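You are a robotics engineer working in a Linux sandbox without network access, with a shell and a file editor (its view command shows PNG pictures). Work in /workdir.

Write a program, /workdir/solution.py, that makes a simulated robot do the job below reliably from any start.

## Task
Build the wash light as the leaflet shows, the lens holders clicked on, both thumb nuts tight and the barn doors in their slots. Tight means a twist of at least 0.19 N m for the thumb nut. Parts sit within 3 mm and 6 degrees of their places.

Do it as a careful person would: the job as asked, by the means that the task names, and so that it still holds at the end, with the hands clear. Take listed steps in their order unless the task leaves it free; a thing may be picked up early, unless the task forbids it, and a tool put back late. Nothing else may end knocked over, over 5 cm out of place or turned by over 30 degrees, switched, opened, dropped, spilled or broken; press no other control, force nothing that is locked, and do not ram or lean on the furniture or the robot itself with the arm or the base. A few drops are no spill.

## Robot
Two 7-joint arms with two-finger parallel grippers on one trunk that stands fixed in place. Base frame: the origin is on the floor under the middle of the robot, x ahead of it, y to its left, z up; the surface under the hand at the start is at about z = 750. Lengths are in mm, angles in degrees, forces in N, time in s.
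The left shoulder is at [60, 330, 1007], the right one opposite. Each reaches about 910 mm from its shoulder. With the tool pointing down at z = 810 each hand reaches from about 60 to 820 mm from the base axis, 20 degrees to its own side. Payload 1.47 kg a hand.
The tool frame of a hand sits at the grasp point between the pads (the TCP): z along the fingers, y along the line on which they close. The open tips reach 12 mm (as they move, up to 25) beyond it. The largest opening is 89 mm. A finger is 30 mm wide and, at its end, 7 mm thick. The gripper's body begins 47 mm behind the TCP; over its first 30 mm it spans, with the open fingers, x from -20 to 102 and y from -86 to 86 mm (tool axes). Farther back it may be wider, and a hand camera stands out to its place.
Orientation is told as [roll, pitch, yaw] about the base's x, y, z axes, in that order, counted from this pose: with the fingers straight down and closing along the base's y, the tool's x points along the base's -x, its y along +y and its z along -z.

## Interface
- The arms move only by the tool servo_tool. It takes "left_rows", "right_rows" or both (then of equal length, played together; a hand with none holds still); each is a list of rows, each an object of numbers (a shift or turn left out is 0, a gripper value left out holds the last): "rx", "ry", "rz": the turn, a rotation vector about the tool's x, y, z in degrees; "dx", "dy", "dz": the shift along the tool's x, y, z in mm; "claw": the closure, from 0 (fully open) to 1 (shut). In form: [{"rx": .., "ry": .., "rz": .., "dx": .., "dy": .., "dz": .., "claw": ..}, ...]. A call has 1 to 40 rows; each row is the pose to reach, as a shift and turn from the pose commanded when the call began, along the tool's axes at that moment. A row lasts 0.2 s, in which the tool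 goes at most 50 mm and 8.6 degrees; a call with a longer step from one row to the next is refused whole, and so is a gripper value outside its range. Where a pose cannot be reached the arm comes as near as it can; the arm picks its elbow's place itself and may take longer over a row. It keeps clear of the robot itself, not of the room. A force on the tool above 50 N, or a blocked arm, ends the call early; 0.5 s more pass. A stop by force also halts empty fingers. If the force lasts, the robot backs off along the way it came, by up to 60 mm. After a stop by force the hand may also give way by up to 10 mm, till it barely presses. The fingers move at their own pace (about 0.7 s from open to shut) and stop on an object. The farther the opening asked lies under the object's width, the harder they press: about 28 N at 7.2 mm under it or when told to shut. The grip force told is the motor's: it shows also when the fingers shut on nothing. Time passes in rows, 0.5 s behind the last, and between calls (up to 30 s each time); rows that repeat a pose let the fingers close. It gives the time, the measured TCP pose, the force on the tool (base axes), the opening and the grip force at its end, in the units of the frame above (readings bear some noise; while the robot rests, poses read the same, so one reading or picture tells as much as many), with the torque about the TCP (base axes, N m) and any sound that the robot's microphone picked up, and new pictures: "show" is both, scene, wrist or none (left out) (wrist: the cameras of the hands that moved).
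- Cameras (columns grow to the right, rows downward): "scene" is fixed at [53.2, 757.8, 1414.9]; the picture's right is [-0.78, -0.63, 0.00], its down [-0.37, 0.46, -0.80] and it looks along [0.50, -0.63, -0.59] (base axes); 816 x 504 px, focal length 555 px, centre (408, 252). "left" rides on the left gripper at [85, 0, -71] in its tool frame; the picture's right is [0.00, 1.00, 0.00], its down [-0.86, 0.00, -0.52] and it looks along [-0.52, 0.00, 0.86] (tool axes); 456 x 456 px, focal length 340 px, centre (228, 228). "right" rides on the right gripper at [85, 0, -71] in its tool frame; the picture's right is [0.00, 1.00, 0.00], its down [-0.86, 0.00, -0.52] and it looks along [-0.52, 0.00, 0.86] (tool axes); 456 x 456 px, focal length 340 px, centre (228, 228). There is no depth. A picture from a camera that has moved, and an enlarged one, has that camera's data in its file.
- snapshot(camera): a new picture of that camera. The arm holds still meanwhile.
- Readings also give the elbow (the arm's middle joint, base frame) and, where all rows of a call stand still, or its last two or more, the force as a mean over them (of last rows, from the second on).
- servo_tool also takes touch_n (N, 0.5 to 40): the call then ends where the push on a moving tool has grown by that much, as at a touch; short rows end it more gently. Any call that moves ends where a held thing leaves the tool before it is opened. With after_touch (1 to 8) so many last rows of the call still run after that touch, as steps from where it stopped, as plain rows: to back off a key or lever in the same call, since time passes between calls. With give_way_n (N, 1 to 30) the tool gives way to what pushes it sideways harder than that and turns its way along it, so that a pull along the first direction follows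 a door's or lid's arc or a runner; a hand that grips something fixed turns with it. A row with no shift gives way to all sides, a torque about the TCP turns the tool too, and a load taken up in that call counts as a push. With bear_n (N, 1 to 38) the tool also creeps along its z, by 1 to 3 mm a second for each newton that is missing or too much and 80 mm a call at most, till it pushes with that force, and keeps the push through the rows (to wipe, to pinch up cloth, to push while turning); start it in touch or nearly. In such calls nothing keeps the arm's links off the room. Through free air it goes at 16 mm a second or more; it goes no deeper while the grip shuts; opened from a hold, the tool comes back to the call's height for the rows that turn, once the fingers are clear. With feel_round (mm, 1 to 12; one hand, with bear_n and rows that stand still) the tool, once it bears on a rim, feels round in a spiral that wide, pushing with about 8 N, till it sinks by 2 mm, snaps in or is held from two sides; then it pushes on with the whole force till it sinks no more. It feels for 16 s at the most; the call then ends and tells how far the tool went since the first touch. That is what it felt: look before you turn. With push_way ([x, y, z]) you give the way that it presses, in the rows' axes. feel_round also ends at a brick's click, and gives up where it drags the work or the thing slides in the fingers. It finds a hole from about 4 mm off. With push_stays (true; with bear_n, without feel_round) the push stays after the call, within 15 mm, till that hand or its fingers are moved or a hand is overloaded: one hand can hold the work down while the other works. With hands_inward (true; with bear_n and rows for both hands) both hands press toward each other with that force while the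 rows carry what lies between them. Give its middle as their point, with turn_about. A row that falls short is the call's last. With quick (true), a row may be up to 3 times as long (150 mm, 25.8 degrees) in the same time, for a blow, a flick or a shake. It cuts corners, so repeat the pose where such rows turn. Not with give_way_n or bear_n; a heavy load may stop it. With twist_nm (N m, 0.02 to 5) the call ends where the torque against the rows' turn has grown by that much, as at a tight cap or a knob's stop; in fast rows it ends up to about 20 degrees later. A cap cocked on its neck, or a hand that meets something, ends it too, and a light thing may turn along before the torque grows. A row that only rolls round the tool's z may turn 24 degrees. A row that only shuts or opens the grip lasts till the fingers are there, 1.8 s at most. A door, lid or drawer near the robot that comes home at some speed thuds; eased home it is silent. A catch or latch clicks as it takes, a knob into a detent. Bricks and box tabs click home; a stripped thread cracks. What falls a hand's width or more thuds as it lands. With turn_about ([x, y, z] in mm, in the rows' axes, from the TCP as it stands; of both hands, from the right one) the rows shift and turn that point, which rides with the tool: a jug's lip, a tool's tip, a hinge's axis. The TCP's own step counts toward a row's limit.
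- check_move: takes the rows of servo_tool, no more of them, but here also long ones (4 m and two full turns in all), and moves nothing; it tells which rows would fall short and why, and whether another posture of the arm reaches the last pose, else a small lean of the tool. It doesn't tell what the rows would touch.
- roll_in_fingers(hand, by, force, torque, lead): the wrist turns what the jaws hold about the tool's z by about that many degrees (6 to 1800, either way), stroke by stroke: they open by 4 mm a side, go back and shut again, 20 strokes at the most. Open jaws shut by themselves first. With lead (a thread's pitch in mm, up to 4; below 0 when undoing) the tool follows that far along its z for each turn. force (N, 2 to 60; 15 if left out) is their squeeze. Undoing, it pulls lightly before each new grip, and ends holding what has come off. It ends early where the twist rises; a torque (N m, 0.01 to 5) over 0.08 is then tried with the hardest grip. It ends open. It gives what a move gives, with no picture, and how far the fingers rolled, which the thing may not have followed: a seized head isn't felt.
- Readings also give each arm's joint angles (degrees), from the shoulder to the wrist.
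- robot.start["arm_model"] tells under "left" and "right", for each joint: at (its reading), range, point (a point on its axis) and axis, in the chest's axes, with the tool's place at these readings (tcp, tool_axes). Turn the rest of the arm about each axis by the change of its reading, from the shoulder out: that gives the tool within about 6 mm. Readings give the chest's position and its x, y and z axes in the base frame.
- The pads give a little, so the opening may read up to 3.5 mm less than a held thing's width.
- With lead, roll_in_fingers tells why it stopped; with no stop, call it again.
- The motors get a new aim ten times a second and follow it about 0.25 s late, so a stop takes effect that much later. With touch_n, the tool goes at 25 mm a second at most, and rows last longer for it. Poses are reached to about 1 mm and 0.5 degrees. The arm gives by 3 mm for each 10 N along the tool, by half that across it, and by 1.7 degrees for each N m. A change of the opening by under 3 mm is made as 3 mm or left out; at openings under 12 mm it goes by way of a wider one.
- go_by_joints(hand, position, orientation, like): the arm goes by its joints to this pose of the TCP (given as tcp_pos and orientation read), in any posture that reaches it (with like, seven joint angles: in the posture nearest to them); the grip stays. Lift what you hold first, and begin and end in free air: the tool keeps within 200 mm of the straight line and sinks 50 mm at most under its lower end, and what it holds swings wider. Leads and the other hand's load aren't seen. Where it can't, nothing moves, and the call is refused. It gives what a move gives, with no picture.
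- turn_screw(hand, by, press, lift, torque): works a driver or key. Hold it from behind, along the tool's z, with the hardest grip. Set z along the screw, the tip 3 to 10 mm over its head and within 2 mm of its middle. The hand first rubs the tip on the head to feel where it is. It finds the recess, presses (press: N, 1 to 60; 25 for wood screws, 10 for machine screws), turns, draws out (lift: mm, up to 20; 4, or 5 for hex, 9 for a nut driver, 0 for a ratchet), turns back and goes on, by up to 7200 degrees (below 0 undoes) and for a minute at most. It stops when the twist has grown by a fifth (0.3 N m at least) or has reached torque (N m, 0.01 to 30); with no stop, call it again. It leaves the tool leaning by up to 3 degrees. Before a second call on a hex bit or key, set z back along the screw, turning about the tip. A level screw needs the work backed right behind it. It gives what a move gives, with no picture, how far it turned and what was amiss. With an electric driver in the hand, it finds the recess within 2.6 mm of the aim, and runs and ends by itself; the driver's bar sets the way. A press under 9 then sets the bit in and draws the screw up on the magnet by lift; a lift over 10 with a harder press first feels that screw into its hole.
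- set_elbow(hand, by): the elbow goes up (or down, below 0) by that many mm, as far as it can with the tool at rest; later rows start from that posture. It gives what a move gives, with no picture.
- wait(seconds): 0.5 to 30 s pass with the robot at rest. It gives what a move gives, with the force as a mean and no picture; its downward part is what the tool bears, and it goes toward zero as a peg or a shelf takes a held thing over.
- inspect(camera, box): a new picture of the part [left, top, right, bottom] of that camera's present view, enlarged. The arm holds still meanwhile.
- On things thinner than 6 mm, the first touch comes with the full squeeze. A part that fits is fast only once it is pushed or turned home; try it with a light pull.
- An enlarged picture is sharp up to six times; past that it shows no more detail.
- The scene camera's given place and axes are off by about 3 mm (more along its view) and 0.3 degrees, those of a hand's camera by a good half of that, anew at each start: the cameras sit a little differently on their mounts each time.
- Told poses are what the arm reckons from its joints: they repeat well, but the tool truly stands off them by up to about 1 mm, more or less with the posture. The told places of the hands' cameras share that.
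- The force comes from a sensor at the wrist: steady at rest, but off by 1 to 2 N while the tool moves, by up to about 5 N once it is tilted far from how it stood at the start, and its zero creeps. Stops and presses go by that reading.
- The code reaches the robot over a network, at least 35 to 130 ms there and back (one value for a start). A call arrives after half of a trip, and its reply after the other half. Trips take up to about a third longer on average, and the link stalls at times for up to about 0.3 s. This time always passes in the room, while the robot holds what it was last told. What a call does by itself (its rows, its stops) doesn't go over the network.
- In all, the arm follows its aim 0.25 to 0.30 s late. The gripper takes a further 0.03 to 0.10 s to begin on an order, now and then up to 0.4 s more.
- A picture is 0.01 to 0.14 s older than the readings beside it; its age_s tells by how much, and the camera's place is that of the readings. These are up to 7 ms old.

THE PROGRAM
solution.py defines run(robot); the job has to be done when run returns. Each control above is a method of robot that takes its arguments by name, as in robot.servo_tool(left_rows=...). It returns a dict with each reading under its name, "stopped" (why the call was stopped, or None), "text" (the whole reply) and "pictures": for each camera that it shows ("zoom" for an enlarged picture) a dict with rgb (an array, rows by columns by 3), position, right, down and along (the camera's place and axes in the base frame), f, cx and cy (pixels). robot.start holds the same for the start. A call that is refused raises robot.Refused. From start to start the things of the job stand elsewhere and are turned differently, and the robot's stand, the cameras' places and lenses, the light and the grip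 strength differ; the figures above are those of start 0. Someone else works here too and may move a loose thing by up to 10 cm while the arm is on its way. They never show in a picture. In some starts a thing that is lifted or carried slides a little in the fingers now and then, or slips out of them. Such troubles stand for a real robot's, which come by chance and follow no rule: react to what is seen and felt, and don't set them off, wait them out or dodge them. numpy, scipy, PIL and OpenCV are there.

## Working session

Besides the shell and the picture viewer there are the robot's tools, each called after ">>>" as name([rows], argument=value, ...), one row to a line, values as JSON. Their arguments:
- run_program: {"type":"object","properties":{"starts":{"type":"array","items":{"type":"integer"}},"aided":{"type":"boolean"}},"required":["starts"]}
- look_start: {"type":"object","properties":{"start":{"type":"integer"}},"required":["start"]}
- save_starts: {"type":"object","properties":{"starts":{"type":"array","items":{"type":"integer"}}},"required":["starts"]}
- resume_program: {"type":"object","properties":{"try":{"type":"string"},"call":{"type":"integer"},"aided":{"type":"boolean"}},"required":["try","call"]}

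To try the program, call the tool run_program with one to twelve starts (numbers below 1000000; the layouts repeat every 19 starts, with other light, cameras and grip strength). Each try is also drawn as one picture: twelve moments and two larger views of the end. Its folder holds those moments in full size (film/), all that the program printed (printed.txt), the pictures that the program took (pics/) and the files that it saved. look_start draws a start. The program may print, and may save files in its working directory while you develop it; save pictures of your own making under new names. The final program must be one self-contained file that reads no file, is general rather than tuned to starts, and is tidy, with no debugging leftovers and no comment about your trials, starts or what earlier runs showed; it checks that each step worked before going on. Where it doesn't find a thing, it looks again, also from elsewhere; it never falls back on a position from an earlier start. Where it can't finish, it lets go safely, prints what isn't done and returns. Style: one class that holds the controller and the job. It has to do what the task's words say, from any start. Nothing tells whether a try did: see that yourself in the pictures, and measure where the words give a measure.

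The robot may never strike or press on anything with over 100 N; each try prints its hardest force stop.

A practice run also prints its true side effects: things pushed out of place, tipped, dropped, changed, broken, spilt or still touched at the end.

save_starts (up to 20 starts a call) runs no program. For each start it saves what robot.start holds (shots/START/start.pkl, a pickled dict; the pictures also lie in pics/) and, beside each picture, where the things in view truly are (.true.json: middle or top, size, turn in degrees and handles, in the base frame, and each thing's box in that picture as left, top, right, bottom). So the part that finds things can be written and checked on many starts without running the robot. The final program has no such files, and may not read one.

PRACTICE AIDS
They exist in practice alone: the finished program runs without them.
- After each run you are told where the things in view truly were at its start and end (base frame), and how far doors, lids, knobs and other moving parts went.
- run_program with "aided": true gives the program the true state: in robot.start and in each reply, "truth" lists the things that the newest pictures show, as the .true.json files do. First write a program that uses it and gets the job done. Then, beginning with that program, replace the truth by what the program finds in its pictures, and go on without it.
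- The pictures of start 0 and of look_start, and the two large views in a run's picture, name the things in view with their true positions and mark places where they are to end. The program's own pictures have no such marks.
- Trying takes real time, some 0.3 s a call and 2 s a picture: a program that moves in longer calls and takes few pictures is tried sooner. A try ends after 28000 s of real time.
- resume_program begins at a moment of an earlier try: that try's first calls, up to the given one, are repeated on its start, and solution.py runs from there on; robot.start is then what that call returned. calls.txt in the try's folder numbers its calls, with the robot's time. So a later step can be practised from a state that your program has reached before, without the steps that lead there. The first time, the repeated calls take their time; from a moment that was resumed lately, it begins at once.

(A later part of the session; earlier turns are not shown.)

```bash
cd /workdir && cat src/f_robot.py
```

```text
# ---------------------------------------------------------------- the controller and the job

class Setback(Exception):
    """A step did not work; it can be tried again."""


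class WashLight:
    """The controller of both arms, what it knows of the bench, and the job."""

    SURVEY = ((300, 160, 1100, 10, 0), (560, 170, 1100, 10, 0), (700, 230, 1090, 165, 20),
              (600, 360, 1100, 60, 0), (330, 330, 1100, 70, 0))  # the left hand's lookouts: x, y, z, yaw, lean
    BENCH = (530, 50), (380, 620)  # middle and half size of the region that is searched
    LEANS = (0, 8, -8, 16, -16, 24, 32)  # of the tool when it takes a part from above
    LOOK = 65.0  # how far over its grip a hand stops to measure a part
    TORQUE = 0.28  # N m, for the thumb nuts
    MEETING = 400.0, 0.0, 1030.0  # where one hand passes a part to the other
    PATIENCE = 24  # actions without progress before giving up

    def __init__(self, robot):
        self.robot, self.readings = robot, dict(robot.start)
        self.mounts = {hand: inverse(self.tcp(hand)) @ camera_of(robot.start["pictures"][hand]) for hand in SIDES}
        self.bench = {hand: np.array([80.0, 118.0, 102.0]) for hand in SIDES}
        self.floor = 750.0
        self.top = None  # map of the bench's free top
        self.ground = np.full(SHAPE, self.floor, np.float32)  # map of the heights of all that is no part of the job
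        self.housing = self.rack = self.held = None
        self.loose = []  # parts that wait to be built in
        self.strayed = []  # things that have to be looked for, each where it was last
        self.steps = [list(step) for step in STEPS]  # what is left of the leaflet
        self.built = []  # kinds and seats of the parts that are in
        self.slack = []  # seats of the thumb nuts that are not tight yet
        self.shunned = []  # hands and poses that did not work
        self.parked, self.last_seen, self.sounds, self.rng = set(), {}, [], np.random.default_rng(0)

    # ------------------------------------------------------------ readings and moves

    def call(self, control, **arguments):
        """Use a control of the robot, and keep its readings and what it heard."""
        try:
            reply = getattr(self.robot, control)(**arguments)
        except self.robot.Refused as refusal:
            raise Setback(f"a move was refused: {refusal}") from refusal
        self.readings.update(reply)
        self.sounds += [sound for sound in ("snap", "click", "pop", "crack") if sound in str(reply.get("heard"))]
        return reply

    def tcp(self, hand):
        roll, pitch, yaw = self.readings[hand + "_orientation"]
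        return pose(self.readings[hand + "_tcp_pos"], yaw, pitch, roll) @ DOWN

    def opening(self, hand):
        return self.readings[hand + "_grip_width"]

    def holds(self, hand):
        return self.held is not None and self.held.hand == hand

    def play(self, hand, rows, **options):
        """Run rows; a part that has left the fingers meanwhile is a setback."""
        reply = self.call("servo_tool", **{hand + "_rows": rows}, **options)
        if self.holds(hand) and (abs(self.opening(hand) - self.held.width) > min(3.0, 0.6 * self.held.width)):
            self.strayed.append(thing_of(self.held.kind, self.tcp(hand) @ self.held.frame))
            self.held = None
            raise Setback("it slipped out of the fingers")
        return reply

    def move(self, hand, goals, step=40.0, opening=None, **options):
        """Go straight through these poses; tells whether the move was stopped."""
        poses, here, turned = [], self.tcp(hand), 0.0
        for goal in goals:
            shift, turn = (np.linalg.norm(part) for part in difference(here, goal))
            count = int(max(shift / step, turn / 7.6)) + 1
            poses += [between(here, goal, (i + 1) / count) for i in range(count)]
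            here, turned = goal, turned + turn
        size = 20 if turned > 150 else 40
        grip = {} if opening is None else {"claw": closure(opening)}
        for first in range(0, len(poses), size):
            if first and np.linalg.norm(difference(self.tcp(hand), poses[first - 1])[0]) > 8:
                return True
            rows = [dict(zip(("dx", "dy", "dz", "rx", "ry", "rz"), map(float, np.r_[difference(self.tcp(hand), goal)])),
                         **grip) for goal in poses[first:first + size]]
            if self.play(hand, rows, **options)["stopped"]:
                return True
        return False

    def rise(self, hand, by, step=30.0):
        path = [within_reach(hand, shifted(self.tcp(hand), (0, 0, by * share)), 2) for share in (0.4, 1)]
        self.move(hand, path, step)

    def set_fingers(self, hand, opening):
        self.call("servo_tool", **{hand + "_rows": [{"claw": closure(opening)}]})

    def bear(self, hand, force, rows, **options):
        """Push straight down with this force for so many rows."""
        down = [float(value) for value in -self.tcp(hand)[2, :3]]
        self.play(hand, [{"dz": 0.0}] * rows, bear_n=force, push_way=down, **options)
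        self.log(hand, "bear %s %s" % (force, options), LOG[-1][3])  #DEV

    def ease(self, hand):
        """Take the push off, so that the arm does not spring when the fingers open."""
        if self.readings[hand + "_wrist_force"][2] > 4:
            self.bear(hand, 1.5, 6, give_way_n=1)

    def release(self, hand):
        """Let go and rise; the fingers stay so close to a door that it cannot tip in its slot."""
        self.ease(hand)
        width, self.held = self.held.width, None
        self.set_fingers(hand, width + (8 if width > 6 else 3.6))
        self.rise(hand, 45, 9.0)

    def travel(self, hand, goal, opening=None):
        """Go to a pose through free air, no higher than needed to clear what stands on the way."""
        self.park(other_than(hand))
        self.parked.discard(hand)
        self.swing(hand, goal, opening)

    def free_route(self, hand, goal, opening):
        """The way of an empty hand: over all that stands between here and the goal."""
        path = sweep(hand, self.tcp(hand), goal)
        points = np.vstack([underside(width) for width in (self.opening(hand), opening) if width is not None])
        levels = np.maximum(clear_levels(path, points, grown(self.heights(), 24)), [frame[2, 3] for frame in path])
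        levels = np.minimum(np.maximum.accumulate(levels), np.maximum.accumulate(levels[::-1])[::-1])
        return [shifted(frame, (0, 0, z - frame[2, 3])) for frame, z in zip(path, levels)]

    def carrying_route(self, hand, goal):
        """The way of a held part: low and over the bare bench, where it comes to least harm if it falls."""
        part = apply(self.held.frame, np.vstack(hull_points(self.held.kind.solid)))
        points, heights = np.vstack([underside(self.held.width), part]), grown(self.heights(), 20)
        crowded = grown(((heights > self.floor + 5) | ~self.top).astype(np.float32), 20)
        routes = []
        for bow in (0, 40, -40, 80, -80, 130, -130):
            path = sweep(hand, self.tcp(hand), goal, bow)
            levels = clear_levels(path, points, heights)
            levels[[0, -1]] = np.maximum(levels[[0, -1]], (path[0][2, 3], path[-1][2, 3]))
            path = [shifted(frame, (0, 0, z - frame[2, 3])) for frame, z in zip(path, levels)]
            if bow == 0 or all(spare_reach(hand, frame) > 10 and abs(wrist_turn(hand, frame)) < 160
                               and apart(frame[:3, 3], SHOULDERS[hand]) > 260 for frame in path):
                under = [apply(frame, part) for frame in path]
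                risk = sum(1 + 4 * crowded[cells(at)].mean() + 12 * np.mean(~self.top[cells(at)])
                           + (at[:, 2].min() - self.floor) / 50 for at in under)
                routes.append((risk, path))
        return min(routes, key=lambda route: route[0])[1]

    def swing(self, hand, goal, opening=None):
        """Move one hand along its route to a pose, and see that it arrives."""
        if self.holds(hand):
            path = [within_reach(hand, frame) for frame in self.carrying_route(hand, goal)]
            stopped = self.move(hand, [path[0], *path], 26.0) or self.move(hand, [goal], 5.0, touch_n=10)
        else:
            self.straighten(hand, 55)
            path = [within_reach(hand, frame) for frame in self.free_route(hand, goal, opening)]
            stopped = self.move(hand, [path[0], *path, path[-1], goal], 40.0, opening)
        if not stopped and self.at(hand, goal, 12.0) and not self.at(hand, goal, 2.0):
            self.move(hand, [goal])
        if stopped and self.top is not None:
            self.strayed += self.bases_near(goal[:3, 3])
        if stopped or not self.at(hand, goal, 4.0):
            self.shunned.append((hand, goal))
            self.straighten(hand, 20)
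            raise Setback("the arm does not get there")

    def at(self, hand, goal, tolerance):
        shift, turn = difference(self.tcp(hand), goal)
        return np.linalg.norm(shift) < tolerance and np.linalg.norm(turn) < tolerance / 2

    def straighten(self, hand, twist):
        """If the arm is twisted by more than this, bring its elbow back over the line to the hand."""
        joints, side = self.readings[hand + "_joint angles"], SIDES[hand]
        if abs(joints[2]) < twist:
            return
        lack = self.floor + 240 + 60 * self.holds(hand) - self.tcp(hand)[2, 3]
        if lack > 0:
            self.rise(hand, lack, 40.0)
        here = self.tcp(hand)
        like = [-side * bearing(hand, here), 10, 0, joints[3], 0, 70, side * wrist_turn(hand, here)]
        with contextlib.suppress(Setback):
            self.call("go_by_joints", hand=hand, position=list(self.readings[hand + "_tcp_pos"]),
                      orientation=list(self.readings[hand + "_orientation"]), like=[float(angle) for angle in like])

    def park(self, hand):
        """Bring a hand out of the other's way."""
        if hand not in self.parked:
            self.swing(hand, tool((290, 560 * SIDES[hand], 1040), 110 * SIDES[hand]))
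            self.straighten(hand, 30)
            self.parked.add(hand)

    # ------------------------------------------------------------ looking

    def look(self, hand):
        """A picture of a hand's camera, taken when the arm has come to rest."""
        picture = self.play(hand, [{"dz": 0.0}], show="wrist")["pictures"][hand]
        smooth = cv2.GaussianBlur(np.asarray(picture["rgb"], np.float32), (0, 0), 0.6)
        bench = bench_colour(smooth)
        self.bench[hand] = self.bench[hand] if bench is None else bench
        view = SimpleNamespace(hand=hand, tcp=self.tcp(hand), camera=self.tcp(hand) @ self.mounts[hand],
                               f=picture["f"], centre=np.array([picture["cx"], picture["cy"]]), smooth=smooth,
                               bench=self.bench[hand], colours=None)
        view.open = finger_mask(view, view.tcp, self.opening(hand))
        return view

    def looks_from(self, lookouts):
        """Pictures from these hands and poses, as far as the arms get there."""
        views = []
        for hand, goal in lookouts:
            try:
                self.travel(hand, goal, None if self.holds(hand) else 89)
                views.append(self.look(hand))
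            except Setback:
                self.back_off()
        if not views:
            raise Setback("the arm does not get to where it would look from")
        return views

    def lookouts(self):
        """Hands and poses whose pictures cover the whole bench."""
        return [(hand, tool((x, side * y, z), side * yaw, lean))
                for hand, side in SIDES.items() for x, y, z, yaw, lean in self.SURVEY]

    def lookouts_over(self, spot, height, turns, hand=None, back=0.0):
        """A hand and poses from which it sees a spot from several sides, standing back by so much."""
        hand = hand or max(SIDES, key=lambda name: 60 * (name not in self.parked) - apart(spot, SHOULDERS[name]))
        over = within_reach(hand, tool((spot[0], spot[1], self.floor + height), 0), 25)
        turns = sorted(turns, key=lambda turn: -turn * wrist_turn(hand, self.tcp(hand)))
        poses = [tool(over[:3, 3], bearing(hand, over) + 180 + turn) @ pose((back, 0, 0)) for turn in turns]
        return [(hand, within_reach(hand, frame, 20)) for frame in poses]

    def calibrate(self, hand):
        """Find how the camera truly sits on its hand by looking at the housing from four sides."""
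        lookouts = self.lookouts_over(self.housing[:3, 3], BOARD + 130, (-140, -50, 40, 130), hand)
        views = self.looks_from(lookouts)
        housing = self.find_big(HOUSING, views, self.housing[:3, 3], (130, 130))
        if housing is None:
            raise Setback("the housing is not where it was")

        def place(x, view):
            return view.camera @ inverse(view.camera @ pose(x[4:7], *x[7:10])) @ nudged(housing, x[:4])

        found = fit(HOUSING.model, views, place, (3, 3, 0.4, 1, 2.2, 2.2, 2.2, 0.17, 0.17, 0.17), gap=2.5)
        print("calib", hand, found.x.round(2), round(found.support, 2))  #DEV
        if found.support < 0.7:
            raise Setback("the housing looks different from side to side")
        self.mounts[hand] = self.mounts[hand] @ pose(found.x[4:7], *found.x[7:10])
        self.housing = nudged(housing, found.x[:4])
        return views

    def find_big(self, kind, views, middle, half, height=0.0):
        """The frame of the housing, the cover or the rack, or None."""
        doors = [(thing.kind, inverse(self.rack) @ thing.frame) for thing in self.on(kind) if kind is RACK]
        plates = [apply(place, grid(np.linspace(-0.8, 0.8, 6) * door.length, (0,), (0,)))[:, :2]
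                  for door, place in doors]
        pattern = kind.pattern + [("dark", 70, np.vstack(plates))] if doors else kind.pattern
        for _, frame in matches(pattern, views, self.floor + height, middle, half, 3):
            found = measure(kind, frame, views, blockers=[(door.model, frame @ place) for door, place in doors])
            if found.support > 0.55:
                return shifted(found.frame, (0, 0, -found.x[2]))
        return None

    def find_small(self, kind, views, middle, half):
        """Note the parts of a kind that stand free on the bench and are not known yet."""
        heights, found = self.heights(), []
        for score, frame in matches(kind.pattern, views, self.floor, middle, half, 10):
            if score > 0.35 and heights[cells(frame[:3, 3])] < self.floor + 5:
                fitted = measure(kind, frame, views)
                if fitted.support > 0.45 and score + fitted.support > 1.05:
                    found.append((score + fitted.support, fitted.frame))
        found.sort(key=lambda match: -match[0])
        self.loose += [thing_of(kind, frame) for _, frame in found[:self.unseen(kind)]]

    def find_base(self, kind, views, middle, half):
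        """Look for the housing or the rack in these pictures; tells whether it was found."""
< truncated lines 272-316 >
...0)
        raise Setback(f"the {kind.name} is not to be seen")

    def take_stock(self):
        """Find the housing, set the cameras right on it, and find all the parts."""
        views = self.looks_from(self.lookouts())
        self.housing = self.find_big(HOUSING, views, *self.BENCH)
        if self.housing is None:
            raise Setback("the housing is not to be seen")
        close = [view for hand in reversed(SIDES) for view in self.calibrate(hand)]
        for view in views + close:
            view.camera = view.tcp @ self.mounts[view.hand]
        self.housing = with_yoke(self.housing, close)
        self.rack = pose()
        self.loose = [thing_of(door, pose((0, y, RACK_FLOOR)), RACK) for door, y in RACKED]
        if not self.find_base(RACK, views, *self.BENCH):
            self.search_base(RACK, self.housing[:3, 3])
        cover = self.find_big(COVER, views, *self.BENCH)
        self.loose += [] if cover is None else [thing_of(COVER, cover)]
        self.top, self.ground = backdrop(views, self.floor, self.things())
        for kind in (HOLDER, LENS, NUT, SPACER):
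            self.find_small(kind, views, *self.BENCH)
        self.strayed = [thing_of(kind, self.housing) for kind in (COVER, HOLDER, LENS, NUT, SPACER)
                        for _ in range(self.unseen(kind))]
        print("stock", [(t.kind.name[-6:], *t.frame[:2, 3].round().astype(int).tolist()) for t in self.loose])  #DEV

    # ------------------------------------------------------------ what is known of the bench

    def unseen(self, kind):
        """How many parts of a kind are still wanted and not found."""
        wanted = sum(wanted is kind for step in self.steps for wanted, _ in step)
        return max(0, wanted - sum(thing.kind is kind for thing in self.loose))

    def present_step(self):
        return next((step for step in self.steps if step), [])

    def count_in(self, index):
        """Note that a part of the leaflet's present step is in its seat."""
        kind, seat = self.present_step().pop(index)
        self.built.append((kind, seat))
        self.slack += [seat] * (kind is NUT)

    def count_out(self, kind, seat):
        """Note that a part is no longer in its seat."""
        self.built = [(other, place) for other, place in self.built if not np.allclose(place, seat)]
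        self.slack = [place for place in self.slack if not np.allclose(place, seat)]
        for step, listed in zip(self.steps, STEPS):
            step.extend((other, place) for other, place in listed if np.allclose(place, seat))
        self.strayed.append(thing_of(kind, self.housing @ seat))

    def note(self, kind, frame):
        """Note a part that has been found again: in its seat, standing on the bench, or fallen."""
        if kind is SPACER and slant(frame) > 90:
            frame = turned(frame, kind, (0, 0, 0, 180, 0, 0))
        if kind.symmetry is ANY_TURN:
            frame = frame @ pose(yaw=np.degrees(np.arctan2(frame[2, 1], frame[2, 0])))
        print("  noted", kind.name, apply(frame, middle_of(kind)).round(), "tilt", round(slant(frame)))  #DEV
        for index, (wanted, seat) in enumerate(self.present_step()):
            off = inverse(self.housing @ seat) @ frame
            square = kind.symmetry is ANY_TURN or abs(wrap(heading(off), 180)) < 5
            if wanted is kind and square and slant(off) < 6 and seated(kind, off[:3, 3]):
                if kind is not HOLDER or self.press_home(seat) or off[2, 3] < 1:
                    return self.count_in(index)
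        if slant(frame) < 7 and frame[2, 3] < self.floor + 3 and not is_door(kind):
            self.loose.append(thing_of(kind, pose((*frame[:2, 3], self.floor), heading(frame))))
        else:
            on_housing = np.all(abs(apply(inverse(self.housing) @ frame, middle_of(kind))[:2]) < (90, 66))
            self.loose.append(thing_of(kind, frame, HOUSING if on_housing else None, True))

    def on(self, base):
        return [thing for thing in self.loose if thing.base is base]

    def shift(self, base, frame):
        """Note that the housing or the rack stands at this frame, with what is on it."""
        change = frame @ inverse(self.rack if base is RACK else self.housing)
        for thing in self.on(base):
            thing.frame = change @ thing.frame
        self.rack, self.housing = (frame, self.housing) if base is RACK else (self.rack, frame)

    def forget(self, thing):
        self.loose = [other for other in self.loose if other is not thing]

    def lose(self, thing):
        """Note that a part has to be looked for again."""
        self.forget(thing)
        self.strayed.append(thing)

    def things(self):
        """All that stands on the bench."""
        things = [thing_of(kind, frame) for kind, frame in ((HOUSING, self.housing), (RACK, self.rack))
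                  if frame is not None]
        return things + self.loose + [thing_of(kind, self.housing @ seat) for kind, seat in self.built]

    def bases_near(self, spot):
        return [base for base in self.things()[:2] if apart(base.frame[:3, 3], spot) < 190]

    def heights(self, without=None):
        return with_things(self.ground, [thing for thing in self.things() if thing is not without])

    def room(self, without=None):
        """A map of how far the bench is bare round each place."""
        return CELL * ndimage.distance_transform_edt(self.top & (self.heights(without) < self.floor + 1))

    def charts(self, without=None):
        """Maps of the heights, grown by wider and wider margins."""
        heights = self.heights(without)
        return [grown(heights, margin) for margin in MARGINS]

    # ------------------------------------------------------------ choosing how to hold a part

    def rate(self, hand, goal, points, charts, lift):
        """How good a pose of the tool is for working; below -100 if it will not do."""
        spare = min(spare_reach(hand, goal), spare_reach(hand, shifted(goal, (0, 0, lift))))
        turn, radius = abs(wrist_turn(hand, goal)), apart(goal[:3, 3], SHOULDERS[hand])
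        if spare < 7 or turn > 155:
            return -1000.0
        placed = apply(goal, points)
        index = cells(placed)
        room = sum(bool(np.all(placed[:, 2] > chart[index])) for chart in charts)
        shunned = sum(name == hand and apart(frame[:3, 3], goal[:3, 3]) < 30
                      and abs(wrap(heading(frame) - heading(goal))) < 50 for name, frame in self.shunned)
        if room == 0:
            return -1000.0
        return (3 * np.sqrt(room) - max(0, 40 - spare) / 15 - max(0, 300 - radius) / 25
                - max(0, turn - 120) / 25 - 5 * shunned)

    def put_poses(self, hand, kind, seat, grip, charts):
        """For each turn of the grip about the seat's upright, how good the tool's pose is."""
        points, rated = underside(kind.width + 8), {}
        inward = self.housing[:2, 3] - seat[:2, 3]
        for turn in kind.turns:
            goal = seat @ pose((0, 0, kind.stop), turn) @ grip
            sight = goal[:2, 0] @ inward / max(np.linalg.norm(inward), 20)
            rated[turn] = self.rate(hand, goal, points, charts, kind.entry - kind.stop + 25) + 1.2 * sight
        return rated

    def choose(self, kind, seat):
        """The best part, hand, grip and turn for filling a seat; with no seat, for picking up."""
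        options, puts, seat_charts = [], {}, self.charts()
        for thing in [thing for thing in self.loose if thing.kind is kind and not thing.fallen]:
            charts, points = self.charts(thing), underside(kind.opening)
            for hand, lean in itertools.product(SIDES, self.LEANS):
                grip = grip_on(kind, lean)
                if (hand, lean) not in puts:
                    puts[hand, lean] = (dict.fromkeys(kind.turns, 0.0) if seat is None
                                        else self.put_poses(hand, kind, seat, grip, seat_charts))
                for turn in kind.turns:
                    put = max(((turn + more) % 360 for more in kind.symmetry), key=puts[hand, lean].get)
                    goal = thing.frame @ pose(yaw=turn) @ grip
                    score = (self.rate(hand, goal, points, charts, self.LOOK) + puts[hand, lean][put]
                             - abs(lean) / 5 - 0.5 * (hand in self.parked)
                             - abs(wrap(heading(goal) - heading(self.tcp(hand)))) / 400)
                    if score > -100:
                        options.append(SimpleNamespace(score=score, thing=thing, hand=hand, turn=put - turn,
                                                       grip=pose(yaw=turn) @ grip, width=kind.width,
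                                                       opening=kind.opening, by="top"))
        return max(options, key=lambda option: option.score, default=None)

    def best_seat(self, hand, kind, grip, charts):
        """The best free seat for a part in this grip: its score, and the part's frame on the housing."""
        return max(((score, seat @ pose(yaw=turn)) for wanted, seat in sum(self.steps, []) if wanted is kind
                    for turn, score in self.put_poses(hand, kind, self.housing @ seat, grip, charts).items()
                    if turn in kind.symmetry), key=lambda option: option[0])

    def door_lean(self, hand, kind, charts):
        """The best lean for this hand to set a door in with, and its score."""
        rated = {lean: self.best_seat(hand, kind, grip_on(kind, lean), charts)[0] - abs(lean) / 5
                 for lean in self.LEANS}
        return max(rated.items(), key=lambda option: option[1])

    def upright_hand(self, seat, tips, opening):
        """The best hand and turn for working straight down on a seat, with the fingertips so high over it."""
        charts, points = self.charts(), underside(opening)
        inward = (self.housing - self.housing @ seat)[:2, 3]
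        goals = {turn: self.housing @ seat @ tool((0, 0, tips + tip_depth(opening)), turn) for turn in ANY_TURN}
        rated = {(hand, turn): self.rate(hand, goal, points[points[:, 2] < 0], charts, 25)
                 - 0.5 * (hand in self.parked) + goal[:2, 0] @ inward / 50
                 for hand in SIDES for turn, goal in goals.items()}
        if max(rated.values()) < -100:
            raise Setback("no hand reaches it upright")
        return max(rated, key=rated.get)

    def hold_options(self, thing, holds, charts):
        """The ways in which a hand can get these holds on a fallen part, each with its score."""
        kind, turns = thing.kind, [pose(yaw=turn) for turn in thing.kind.turns]
        sets_in = {hand: not is_door(kind) or self.door_lean(hand, kind, charts)[1] > -100 for hand in SIDES}
        for hold, turn in itertools.product(holds, turns):
            grip = turn @ hold.grip
            goal = thing.frame @ grip
            for hand in SIDES if slant(goal @ DOWN) < 47 else ():
                rating, room = max((self.rate(hand, goal, underside(hold.width + room), charts, 30) + room / 6, room)
                                   for room in (16, 11, 7))
                if rating < -100:
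                    continue
                if hold.by == "top":
                    useful = kind.symmetry is ANY_TURN or self.best_seat(hand, kind, grip, charts)[0] > -100
                else:
                    useful = hold.by == "foot" and sets_in[other_than(hand)]
                score = rating + hold.merit + 8 * useful - slant(goal @ DOWN) / 10 - 6 * abs(goal[2, 1])
                yield SimpleNamespace(score=score, thing=thing, hand=hand, grip=grip, width=hold.width,
                                      opening=hold.width + room, by=hold.by)

    def choose_hold(self, thing):
        """The best hand and grip for taking up a fallen part, or None."""
        charts = self.charts(thing)
        options = list(self.hold_options(thing, holds_on(thing.kind), charts))
        if all(option.score < 11 for option in options):
            options += self.hold_options(thing, pinches_on(thing.kind), charts)
        return max(options, key=lambda option: option.score, default=None)

    def choose_push(self, thing):
        """The best hand, pose and stroke for pushing a part along the bench to where there is more room, or None."""
        hull = apply(thing.frame, np.vstack(hull_points(thing.kind.solid)))
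        middle = np.r_[apply(thing.frame, middle_of(thing.kind))[:2], self.floor + 1]
        room, points, options = self.room(thing), underside(0), []
        before, after = self.charts(), self.charts(thing)
        for way, length in itertools.product(np.c_[ring(1, 16), np.zeros(16)], (45, 80, 120)):
            blocked = [np.mean(room[cells(hull + share * length * way)] == 0) for share in (0, 0.3, 0.6, 1)]
            if max(blocked) > blocked[0] + 0.08:
                continue
            start = middle - (np.max((middle - hull) @ way) + 20) * way
            for hand, yaw, lean in itertools.product(SIDES, range(0, 360, 30), (0, 20, 35)):
                goal = tool(start, yaw, lean) @ pose((15 * (lean > 0), 0, -tip_depth(0)))
                rating = min(self.rate(hand, shifted(goal, part * length * way), points, after if part else before, 40)
                             for part in (0, 0.3, 0.6, 1))
                score = rating + min(room[cells(middle + length * way)], 130) / 10 - lean / 15
                options.append(SimpleNamespace(score=score, hand=hand, goal=goal, stroke=length * way))
        return max((option for option in options if option.score > -100), key=lambda option: option.score, default=None)

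    def free_place(self, hand):
        """A clear place on the bench for the held part, if possible one that both hands reach."""
        held, size, rest = self.held, size_of(self.held.kind), pose()
        hull = np.vstack(hull_points(held.kind.solid))
        if held.by != "top":
            rest = DOWN @ held.frame
            rest = shifted(rest, -np.r_[apply(rest, middle_of(held.kind))[:2], apply(rest, hull)[:, 2].min()])
        room, charts, options = self.room(), self.charts(), []
        points = np.vstack([underside(held.width + 8), apply(held.frame, hull)])
        for x, y in grid(range(260, 760, 20), range(-500, 501, 20)):
            if room[cells((x, y))] > min(size + 12, 70):
                spare = min(spare_reach(name, tool((x, y, self.floor + 100), 0)) for name in SIDES)
                options.append((min(room[cells((x, y))] - size, 70) + min(spare, 50) / 2
                                - apart((x, y), self.tcp(hand)[:3, 3]) / 20, x, y))
        for _, x, y in sorted(options, reverse=True):
            rated = {turn: self.rate(hand, pose((x, y, self.floor + 8), turn) @ rest @ inverse(held.frame), points,
                                     charts, 40) for turn in ANY_TURN}
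            if max(rated.values()) > 0:
                return pose((x, y, self.floor), max(rated, key=rated.get)) @ rest
        raise Setback("there is no room to put it down")
```

```bash
cd /workdir && cat src/g_job.py
```

```text
    # ------------------------------------------------------------ measuring from close by

    def measure_rack(self, view):
        """Fit the rack, and with it the doors that stand in it."""
        doors = [(thing.kind.model, thing.frame) for thing in self.on(RACK)]
        found = measure(RACK, self.rack, [view], 2.0, doors)
        print("  rack", found.x.round(1), round(found.support, 2), found.count)  #DEV
        if found.support < 0.45 or found.count < 30:
            self.strayed.append(thing_of(RACK, self.rack))
            raise Setback("the rack is not where it was")
        self.shift(RACK, shifted(found.frame, (0, 0, self.floor - found.frame[2, 3])))

    def measure_work(self, view, spread=2.0, more=()):
        """Fit the housing with what is built on it, and with more parts in their seats if given."""
        model, screens = list(HOUSING.model), []
        for kind, seat in [*self.built, *more]:
            if kind is COVER:
                model, screens = raised(COVER.model, seat), []
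            elif kind is HOLDER:
                model += raised(HOLDER.model, seat)
            else:
                screens.append((kind.model, self.housing @ seat))
        screens += [(thing.kind.model, thing.frame) for thing in self.on(HOUSING)]
        if self.holds(view.hand):
            screens.append((self.held.kind.model, view.tcp @ self.held.frame))
        level = shifted(self.housing, (0, 0, self.floor - self.housing[2, 3]))
        found = fit(model, [view], lambda x, _: nudged(level, x), (spread, spread, 0.7, spread / 2), screens,
                    reach=2.5 * spread + 2)
        print("  work", found.x.round(2), round(found.support, 2), found.count, found.error.round(2))  #DEV
        if found.support < 0.62 or found.count < 40:
            self.strayed.append(thing_of(HOUSING, self.housing))
            raise Setback("the housing is not where it was")
        self.shift(HOUSING, found.frame)

    def measure_loose(self, view, thing):
        """Measure a part that waits to be picked up."""
        if thing.base is RACK:
            return self.measure_rack(view)
        others = [(screen_of(other.kind), other.frame) for other in self.things()
                  if thing.fallen and other is not thing]
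        found = measure(thing.kind, thing.frame, [view], 3.0, others)
        print("  spot", found.x.round(1), round(found.support, 2), found.count)  #DEV
        if found.support < 0.42 or found.count < 15:
            self.lose(thing)
            raise Setback("it is not where it was")
        thing.frame = found.frame

    def measure_held(self, view):
        """Find how the part sits between the fingers."""
        held = self.held
        if is_door(held.kind):
            return
        pivot = pose((0, 0, tip_depth(held.width) - 5))

        def place(x, _):
            return view.tcp @ pivot @ pose(x[:3], x[5], x[3], x[4]) @ inverse(pivot) @ held.frame

        spread = (1.5, 0.5, 1.5, 1.5, 0.5, 1.5) if held.kind is COVER else (0.1, 0.5, 2.0, 0.3, 0.01, 0.01)
        found = fit(held.kind.model, [view], place, spread, reach=7.0, gap=1.0)
        print("  held", found.x.round(2), round(found.support, 2), found.count)  #DEV
        if found.support < 0.4:
            held.by = "side"
            raise Setback("it has shifted between the fingers")
        if found.support > 0.6:
            held.frame = inverse(view.tcp) @ found.frame

    def measure_placed(self, view, kind, seat):
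        """How far a part stands off its seat (x, y, z), or None if it is not to be seen near it."""
        frame = self.housing @ seat
        screens = [(other.model, self.housing @ place) for other, place in self.built
                   if other is not HOLDER and not np.allclose(place, seat)]
        screens += [([disc(2.6, 0, STUD_TOP, at) for at in STUDS], self.housing)]
        spread = (0.8, 0.3, 2.5, 0.5, 1.5) if is_door(kind) else (0.8, 0.8, 2.5, 0.3, 0.01)
        found = fit(SPACER_TOP if kind is SPACER else kind.model, [view],
                    lambda x, _: frame @ pose(x[:3], x[3], 0, x[4]), spread, screens, reach=9.0)
        print("  placed", found.x.round(2), round(found.support, 2), found.count, found.error.round(2))  #DEV
        return found.x[:3] if found.support > 0.5 and found.count > 15 else None

    # ------------------------------------------------------------ picking up and putting down

    def fetch(self, choice):
        """Take up a part as chosen, measuring it on the way down and again before the fingers shut."""
        hand, thing = choice.hand, choice.thing
        goal = thing.frame @ choice.grip
        back = -goal[:3, 2] if thing.fallen else np.array([0.0, 0.0, 1.0])
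        self.travel(hand, within_reach(hand, shifted(goal, self.LOOK * back), 5), choice.opening)
        self.measure_loose(self.look(hand), thing)
        goal = thing.frame @ choice.grip
        stopped = self.move(hand, [shifted(goal, 35 * back), goal], 5.0, touch_n=6)
        if stopped and not self.at(hand, goal, 4.0):
            self.shunned.append((hand, goal))
            self.move(hand, [shifted(goal, self.LOOK * back)], 9.0)
            self.measure_loose(self.look(hand), thing)
            raise Setback("the fingers met something on their way down")
        if not thing.fallen:
            self.measure_loose(self.look(hand), thing)
        if not self.at(hand, thing.frame @ choice.grip, 4.0):
            raise Setback("the fingers are not round it")
        if apply(goal, underside(choice.width))[:, 2].min() < self.floor + 2.2:
            self.set_fingers(hand, choice.width + 5)
            self.touch_bench(hand)
        if not self.grasp(hand, choice.width):
            self.set_fingers(hand, choice.opening)
            self.shunned.append((hand, goal))
            self.lose(thing)
            raise Setback("the fingers did not get it")
        self.forget(thing)
        frame = inverse(choice.grip) if thing.fallen else inverse(self.tcp(hand)) @ thing.frame
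        self.hold(hand, thing.kind, frame, choice.by)
        self.rise(hand, 25, 6.0)

    def grasp(self, hand, width):
        """Shut the fingers; tells whether they hold something of this width."""
        self.set_fingers(hand, max(0, width - 12))
        self.log(hand, "grip")  #DEV
        return abs(self.opening(hand) - width) < min(3.0, 0.6 * width)

    def hold(self, hand, kind, frame, by):
        """Note that a part is between the fingers, at this frame of the tool's, by its top, foot or side."""
        middle = apply(frame, middle_of(kind))
        self.held = SimpleNamespace(hand=hand, kind=kind, frame=shifted(frame, (0, -middle[1], 0)), by=by,
                                    width=self.opening(hand), tries=0)

    def carrying(self, place, height):
        """The tool's pose with which the held part is at this height over a place."""
        return shifted(place @ inverse(self.held.frame), (0, 0, height))

    def height_over(self, hand, place):
        return (self.tcp(hand) @ self.held.frame)[2, 3] - place[2, 3]

    def lower(self, hand, place, entry, stop):
        """Lower the held part from above its entry till it touches or is this high over its place."""
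        self.move(hand, [self.carrying(place, entry + 4)], 4.0)
        if apart(self.tcp(hand)[:3, 3], self.carrying(place, 0)[:3, 3]) > 0.6:
            self.move(hand, [self.carrying(place, entry + 3)])
        self.move(hand, [self.carrying(place, stop)], 1.5, touch_n=4)
        self.log(hand, "down %.1f off %s" % (self.height_over(hand, place), (inverse(place) @ self.tcp(hand) @ self.held.frame)[:2, 3].round(1)))  #DEV

    def feel_in(self, hand, place):
        """Bring the held part into its hole or onto its stud; tells whether it went in."""
        kind = self.held.kind
        self.lower(hand, place, kind.entry, kind.stop - (0 if kind is SPACER else 2))
        ways = [(5, 4, dict(give_way_n=1)), (8, 10, dict(feel_round=3)), (8, 10, dict(feel_round=6))]
        for force, rows, options in ways[:2] if is_door(kind) else ways:
            if self.height_over(hand, place) < kind.entered:
                break
            self.bear(hand, force, rows, **options)
        print("  end %.1f" % self.height_over(hand, place))  #DEV
        return self.height_over(hand, place) < kind.entered

    def put_down(self):
        """Stand or lay the held part on the bench."""
        held, hand = self.held, self.held.hand
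        place = self.free_place(hand)
        self.travel(hand, self.carrying(place, 25))
        self.lower(hand, place, 12, -15)
        thing = thing_of(held.kind, shifted(place, np.r_[(self.tcp(hand) @ held.frame - place)[:2, 3], 0]))
        (self.loose if held.by == "top" and not is_door(held.kind) else self.strayed).append(thing)
        self.release(hand)

    # ------------------------------------------------------------ setting a fallen part right

    def meet(self, hand, goal):
        """Bring a hand from its own side to a slanting pose in front of the robot."""
        self.parked.discard(hand)
        self.swing(hand, tool(goal[:3, 3] + (0, 90 * SIDES[hand], 0), heading(goal)))
        if self.move(hand, [goal], 20.0) or not self.at(hand, goal, 6.0):
            raise Setback("the hands do not get together")

    def stand_back(self, hand):
        """Undo a meeting: bring a hand back to its own side, pointing down."""
        here = self.tcp(hand)
        self.move(hand, [tool(here[:3, 3] + (0, 90 * SIDES[hand], 0), heading(here))], 20.0)

    def pass_over(self):
        """Pass a part that is held by its foot to the other hand, which takes it by its top."""
        giver, taker, kind = self.held.hand, other_than(self.held.hand), self.held.kind
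        lean = np.degrees(np.arctan2(self.held.frame[0, 2] + 1e-3, -self.held.frame[2, 2]))
        self.meet(giver, tool(self.MEETING, 90 * SIDES[giver] * np.sign(lean), lean / 2))
        part = self.tcp(giver) @ self.held.frame
        if is_door(kind):
            grip, facing = grip_on(kind, self.door_lean(taker, kind, self.charts())[0]), (1, 0, 0)
        else:
            grip, facing = tool((0, 0, kind.foot + 3.5 + tip_depth(kind.width)), 0), (0, 0, np.sign(abs(lean) - 135))
        grip = max((pose(yaw=turn) @ grip for turn in kind.turns), key=lambda grip: (part @ grip)[:3, 0] @ facing)
        self.set_fingers(taker, max(kind.opening, 40))
        self.meet(taker, part @ grip @ pose((0, 0, -60)))
        if self.move(taker, [part @ grip], 4.0, touch_n=6) or not self.grasp(taker, kind.width):
            self.set_fingers(taker, max(kind.opening, 40))
            self.move(taker, [part @ grip @ pose((0, 0, -60))], 10.0)
            raise Setback("the other hand did not get it")
        self.hold(taker, kind, inverse(grip), "top")
        self.set_fingers(giver, kind.foot_width + 20)
        self.move(giver, [self.tcp(giver) @ pose((0, 0, -45))], 8.0)
        self.stand_back(giver)
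        if not is_door(kind):
            self.stand_back(taker)

    def show_door(self):
        """Hold the door up to the other hand's camera, to see how it sits between the fingers."""
        held, hand, watcher = self.held, self.held.hand, other_than(self.held.hand)
        door = pose(self.MEETING, roll=-45 * SIDES[hand]) @ pose((0, 0, 8))
        goal = max((door @ pose(yaw=turn) @ inverse(held.frame) for turn in HALF_TURN), key=lambda goal: goal[0, 0])
        if not self.at(hand, goal, 40.0):
            self.meet(hand, goal)
        self.set_fingers(watcher, 89)
        self.meet(watcher, tool(np.add(self.MEETING, (0, 80 * SIDES[watcher], 70)), -90 * SIDES[watcher], -20))
        view, pivot = self.look(watcher), pose((0, 0, 10))
        found = fit(held.kind.model, [view],
                    lambda x, _: self.tcp(hand) @ pivot @ pose(x[:3], x[4], x[3]) @ inverse(pivot) @ held.frame,
                    (4, 0.5, 6, 5, 0.5), [(fingers(held.width), self.tcp(hand))], reach=25.0)
        print("  shown", found.x.round(2), round(found.support, 2), found.count)  #DEV
        self.stand_back(watcher)
        self.stand_back(hand)
        if found.support < 0.5:
            raise Setback("the door is not to be made out between the fingers")
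        held.frame = pivot @ pose(found.x[:3] * (1, 0, 1), pitch=found.x[3]) @ inverse(pivot) @ held.frame

    def touch_bench(self, hand):
        """Sink till the fingertips rest lightly on what lies under them."""
        self.move(hand, [shifted(self.tcp(hand), (0, 0, -6))], 0.6, touch_n=2.5)
        self.log(hand, "touch")  #DEV

    def push_clear(self, thing):
        """Push a part that no hand can get hold of with the shut fingers, and look for it afterwards."""
        push = self.choose_push(thing)
        if push is None:
            self.lose(thing)
            raise Setback(f"no hand can get at the {thing.kind.name}")
        print("take up: push", thing.kind.name, push.hand, round(push.score, 1), push.stroke.round(), round(slant(push.goal @ DOWN)))  #DEV
        hand = push.hand
        self.travel(hand, shifted(push.goal, (0, 0, 40)), 0)
        self.shunned.append((hand, push.goal))
        if not self.move(hand, [shifted(push.goal, (0, 0, 2))], 5.0, touch_n=4):
            self.touch_bench(hand)
            self.move(hand, [shifted(self.tcp(hand), push.stroke)], 5.0, touch_n=12)
            self.log(hand, "pushed")  #DEV
            thing.frame = shifted(thing.frame, 0.6 * push.stroke)
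            self.move(hand, [shifted(self.tcp(hand), (0, 0, 3) - 0.1 * push.stroke)], 5.0)
        self.lose(thing)
        self.rise(hand, 60, 9.0)

    # ------------------------------------------------------------ building a part in

    def install(self, hand, seat):
        """Carry the held part to its seat and set it in."""
        kind = self.held.kind
        for _ in range(1 if is_door(kind) else 2):
            self.travel(hand, self.carrying(self.housing @ seat, kind.entry + 14))
            view = self.look(hand)
            self.measure_held(view)
            if kind is not COVER:
                self.measure_work(view)
            if self.click_on(hand, self.housing @ seat) if kind is HOLDER else self.feel_in(hand, self.housing @ seat):
                return
            self.ease(hand)
            self.rise(hand, 20, 5.0)
        self.strayed += [thing_of(HOUSING, self.housing)] * (kind is COVER)
        raise Setback("it does not go in")

    def click_on(self, hand, place):
        """Push the held lens holder onto its LED; tells whether it clicked or at least sits on it."""
        self.sounds = []
        self.lower(hand, place, HOLDER.entry, -1.5)
        for rows, options in ((7, dict(give_way_n=2)), (10, dict(feel_round=3))):
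            if not self.clicked():
                self.bear(hand, 19, rows, **options)
        return self.clicked() or self.height_over(hand, place) < HOLDER.entered

    def clicked(self):
        return self.sounds[-1:] in (["snap"], ["click"])

    def press_home(self, seat):
        """Press with the fingertips on a lens holder that sits on its LED; tells whether it clicked."""
        hand, turn = self.upright_hand(seat, 20, 22)
        top, self.sounds = self.housing @ seat @ tool((0, 0, 20 + tip_depth(22)), turn), []
        for force in (24, 32):
            if not self.clicked():
                self.travel(hand, shifted(top, (0, 0, 18)), 22)
                self.move(hand, [shifted(top, (0, 0, -2))], 2.0, touch_n=4)
                self.bear(hand, force, 10, give_way_n=2)
                self.ease(hand)
                self.rise(hand, 45, 9.0)
        return self.clicked()

    def draw_near(self, hand):
        """With the cover's knob still in the fingers, slide the work into the arms' reach if it is not."""
        spots = np.vstack([np.c_[STUDS, [160] * 2], np.c_[np.array(SOCKETS)[:, :2], [195] * 4]])
        hull = np.vstack(hull_points(HOUSING.solid + COVER.solid))
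        others = grown(with_things(self.ground, self.loose + [thing_of(RACK, self.rack)]), 8) > self.floor + 5

        def lacks(frame):
            return [max(0, 14 - max(spare_reach(name, tool(spot, 0)) for name in SIDES))
                    for spot in apply(frame, spots)]

        def cost(way):
            blocked = any(others[cells(apply(shifted(self.housing, way * share), hull))].any() for share in (0.5, 1))
            return 5 * sum(lacks(shifted(self.housing, way))) + np.linalg.norm(way) + 1000 * (blocked and way.any())

        studs_in_reach = not any(lacks(self.housing)[:len(STUDS)])
        if studs_in_reach and all(self.choose(kind, self.housing @ seat) for kind, seat in self.steps[-1]):
            return
        way = min((np.r_[step, 0] for radius in (0, 14, 22, 30, 38) for step in ring(radius, 24)), key=cost)
        print("  draw", way.round(), cost(way), cost(way * 0))  #DEV
        if way.any():
            self.move(hand, [shifted(self.tcp(hand), way)], 2.5, touch_n=20)
            self.bear(hand, 1.5, 5, give_way_n=1)
            drawn = (self.tcp(hand) @ self.held.frame - self.housing)[:2, 3]
            self.shift(HOUSING, shifted(self.housing, np.r_[drawn, 0]))

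    def facing(self, hand, door):
        """A pose from which a hand's camera sees the face of a door, with little turning of the wrist."""
        def merit(frame):
            eye, turn = apply(inverse(door) @ frame, self.mounts[hand][:3, 3]), wrist_turn(hand, frame)
            return abs(eye[1]) - abs(turn - wrist_turn(hand, self.tcp(hand))) / 4 - 9 * max(0, abs(turn) - 140)

        return max((within_reach(hand, door @ tool((0, 0, 135), turn) @ pose((25, 0, 0)), 20) for turn in ANY_TURN),
                   key=merit)

    def check(self, hand, kind, seat):
        """Whether the part just let go is seen to be in its seat."""
        if is_door(kind):
            self.travel(hand, self.facing(hand, self.housing @ seat), 89)
        view = self.look(hand)
        if kind is COVER:
            found = measure(COVER, self.housing @ seat, [view], 3.0)
            print("  cover", found.x.round(2), round(found.support, 2), found.count)  #DEV
            if found.support > 0.6:
                self.shift(HOUSING, found.frame @ inverse(seat))
        if not seated(kind, self.measure_placed(view, kind, seat)):
            self.measure_work(view, 4.0, [(kind, seat)])
            if not seated(kind, self.measure_placed(view, kind, seat)):
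                return False
        return kind is not HOLDER or self.clicked() or self.press_home(seat)

    def tighten(self, seat):
        """Turn a thumb nut down till it is tight."""
        def grip(turn, tips):
            return self.housing @ seat @ tool((0, 0, tips + tip_depth(NUT.width)), turn)

        def roll(by):
            self.move(hand, [grip(heading(self.tcp(hand)) - heading(self.housing), 14)], 3.0, touch_n=6)
            reply = self.call("roll_in_fingers", hand=hand, by=by, lead=0.5 * np.sign(by), torque=self.TORQUE)
            self.log(hand, "roll", reply)  #DEV
            return reply["stopped"]

        hand, turn = self.upright_hand(seat, 14, NUT.opening)
        self.travel(hand, within_reach(hand, grip(turn, 45), 5), NUT.opening)
        view = self.look(hand)
        self.measure_work(view)
        self.measure_placed(view, NUT, seat)  #DEV
        self.move(hand, [grip(turn, 28)], 3.0, touch_n=6)
        stop = next((stop for stop in map(roll, [1080] * 5) if stop), "")
        self.rise(hand, 32, 8.0)
        self.travel(hand, within_reach(hand, grip(turn, 45), 5), NUT.opening)
        view = self.look(hand)
        self.measure_work(view, 4.0)
        off = self.measure_placed(view, NUT, seat)
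        if not seated(NUT, off):
            self.count_out(NUT, seat)
        if "twist" not in stop or off is None or off[2] > 2.2:
            raise Setback("it is not tight")

    # ------------------------------------------------------------ the job

    def build_in(self, seat):
        """Set the held part into a seat of the leaflet's present step, let go and see that it is right."""
        hand, kind, step = self.held.hand, self.held.kind, self.present_step()
        index = min(range(len(step)), key=lambda i: apart(step[i][1][:3, 3], seat[:3, 3]))
        self.install(hand, seat)
        if kind is COVER:
            self.draw_near(hand)
        self.strayed.append(thing_of(kind, self.housing @ seat))
        self.release(hand)
        if not self.check(hand, *step[index]):
            raise Setback("it does not sit right")
        self.strayed.pop()
        self.count_in(index)

    def next_part(self):
        """Build in one part of the leaflet's present step: the one that is hardest to reach."""
        step = self.present_step()
        for kind, _ in step:
            if self.unseen(kind):
                return self.search(kind, self.last_seen.get(kind.name, self.housing[:3, 3]))
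        choices = [(self.choose(kind, self.housing @ seat), kind, seat) for kind, seat in step]
        fallen = [thing for thing in self.loose if thing.fallen and any(thing.kind is kind for kind, _ in step)]
        if fallen:
            hold, choices = self.choose_hold(fallen[0]), [option for option in choices if option[0]]
            print("take up", fallen[0].kind.name, hold and (hold.hand, hold.by, round(float(hold.score), 1), round(hold.width), round(hold.opening), "slant", round(slant(fallen[0].frame @ hold.grip @ DOWN))))  #DEV
            in_the_way = any(option[0].thing.base is RACK and apart(self.rack[:3, 3], fallen[0].frame[:3, 3]) < 150
                             for option in choices)
            if not in_the_way or (hold and hold.by != "side"):
                return self.fetch(hold) if hold else self.push_clear(fallen[0])
        choice, kind, seat = min(choices, key=lambda option: option[0].score if option[0] else -100)
        if choice is None:
            return self.hand_on(kind)
        print(len(self.built), kind.name, choice.hand, choice.thing.frame[:2, 3].round(), round(slant(choice.grip @ DOWN)))  #DEV
        seat = seat @ pose(yaw=choice.turn)
        if kind is COVER:
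            self.travel(choice.hand, shifted(self.housing @ seat @ choice.grip, (0, 0, 30)))
            self.measure_work(self.look(choice.hand))
        self.fetch(choice)
        self.build_in(seat)

    def hand_on(self, kind):
        """Take up a part that no hand can both take and set in, to give it a better place on the bench."""
        choice = self.choose(kind, None)
        if choice is not None:
            return self.fetch(choice)
        for thing in self.loose:
            thing.fallen |= thing.kind is kind
        raise Setback(f"no hand can take the {kind.name} from above")

    def go_on_with_held(self):
        """Set in a door or the cover, measured anew; put any other part on the bench to be taken anew."""
        held = self.held
        held.tries += 1
        due = held.tries <= 3 and any(kind is held.kind for kind, _ in self.present_step())
        if due and held.by == "foot":
            return self.pass_over()
        if due and held.by == "top" and held.kind.symmetry is HALF_TURN:
            if is_door(held.kind):
                self.show_door()
            score, seat = self.best_seat(held.hand, held.kind, inverse(held.frame), self.charts())
            if score > -100:
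                return self.build_in(seat)
        self.put_down()

    def advance(self):
        """Do the next thing that is due."""
        if self.top is None:
            self.take_stock()
        elif self.strayed and self.held and self.held.kind is COVER:
            self.put_down()
        elif self.strayed:
            lost = self.strayed.pop()
            if lost.kind is HOUSING or lost.kind is RACK:
                self.search_base(lost.kind, lost.frame[:3, 3])
            else:
                self.last_seen[lost.kind.name] = apply(lost.frame, middle_of(lost.kind))
                self.search(lost.kind, self.last_seen[lost.kind.name])
        elif self.held:
            self.go_on_with_held()
        elif self.slack:
            self.tighten(self.slack[0])
            self.slack.pop(0)
        else:
            self.next_part()

    def build(self):
        """Work till all is built, or till a step has been tried too often."""
        tries, progress = 0, None
        while (any(self.steps) or self.slack) and tries < self.PATIENCE:
            if progress != (len(self.built), len(self.slack)):
                tries, progress = 0, (len(self.built), len(self.slack))
                self.mark()  #DEV
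            tries += 1
            try:
                self.advance()
            except (Setback, ValueError, LookupError) as setback:
                isinstance(setback, Setback) or print(traceback.format_exc()[-1200:])  #DEV
                print(f"Trying again: {setback}.")
                self.back_off()

    def back_off(self):
        """After a setback, get the working hand out of the work."""
        for hand in SIDES:
            with contextlib.suppress(Setback):
                if self.tcp(hand)[2, 3] < self.floor + 200:
                    self.ease(hand)
                    self.rise(hand, 45, 9.0)
                elif slant(self.tcp(hand) @ DOWN) > 35:
                    self.stand_back(hand)

    def finish(self):
        """Let go of what is held, draw both hands back and say what is left undone."""
        for _ in range(2):
            with contextlib.suppress(Setback):
                if self.held:
                    self.put_down()
            with contextlib.suppress(Setback):
                for hand in sorted(SIDES, key=lambda name: name in self.parked):
                    self.swing(hand, tool((300, 170 * SIDES[hand], 1100), 10 * SIDES[hand]))
        undone = [f"{kind.name} not built in" for step in self.steps for kind, _ in step]
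        undone += ["thumb nut not tight"] * len(self.slack)
        print("Not done: " + ", ".join(undone) if undone else "The wash light is built.")


def run(robot):
    job = WashLight(robot)
    try:
        job.build()
    finally:
        job.finish()
```

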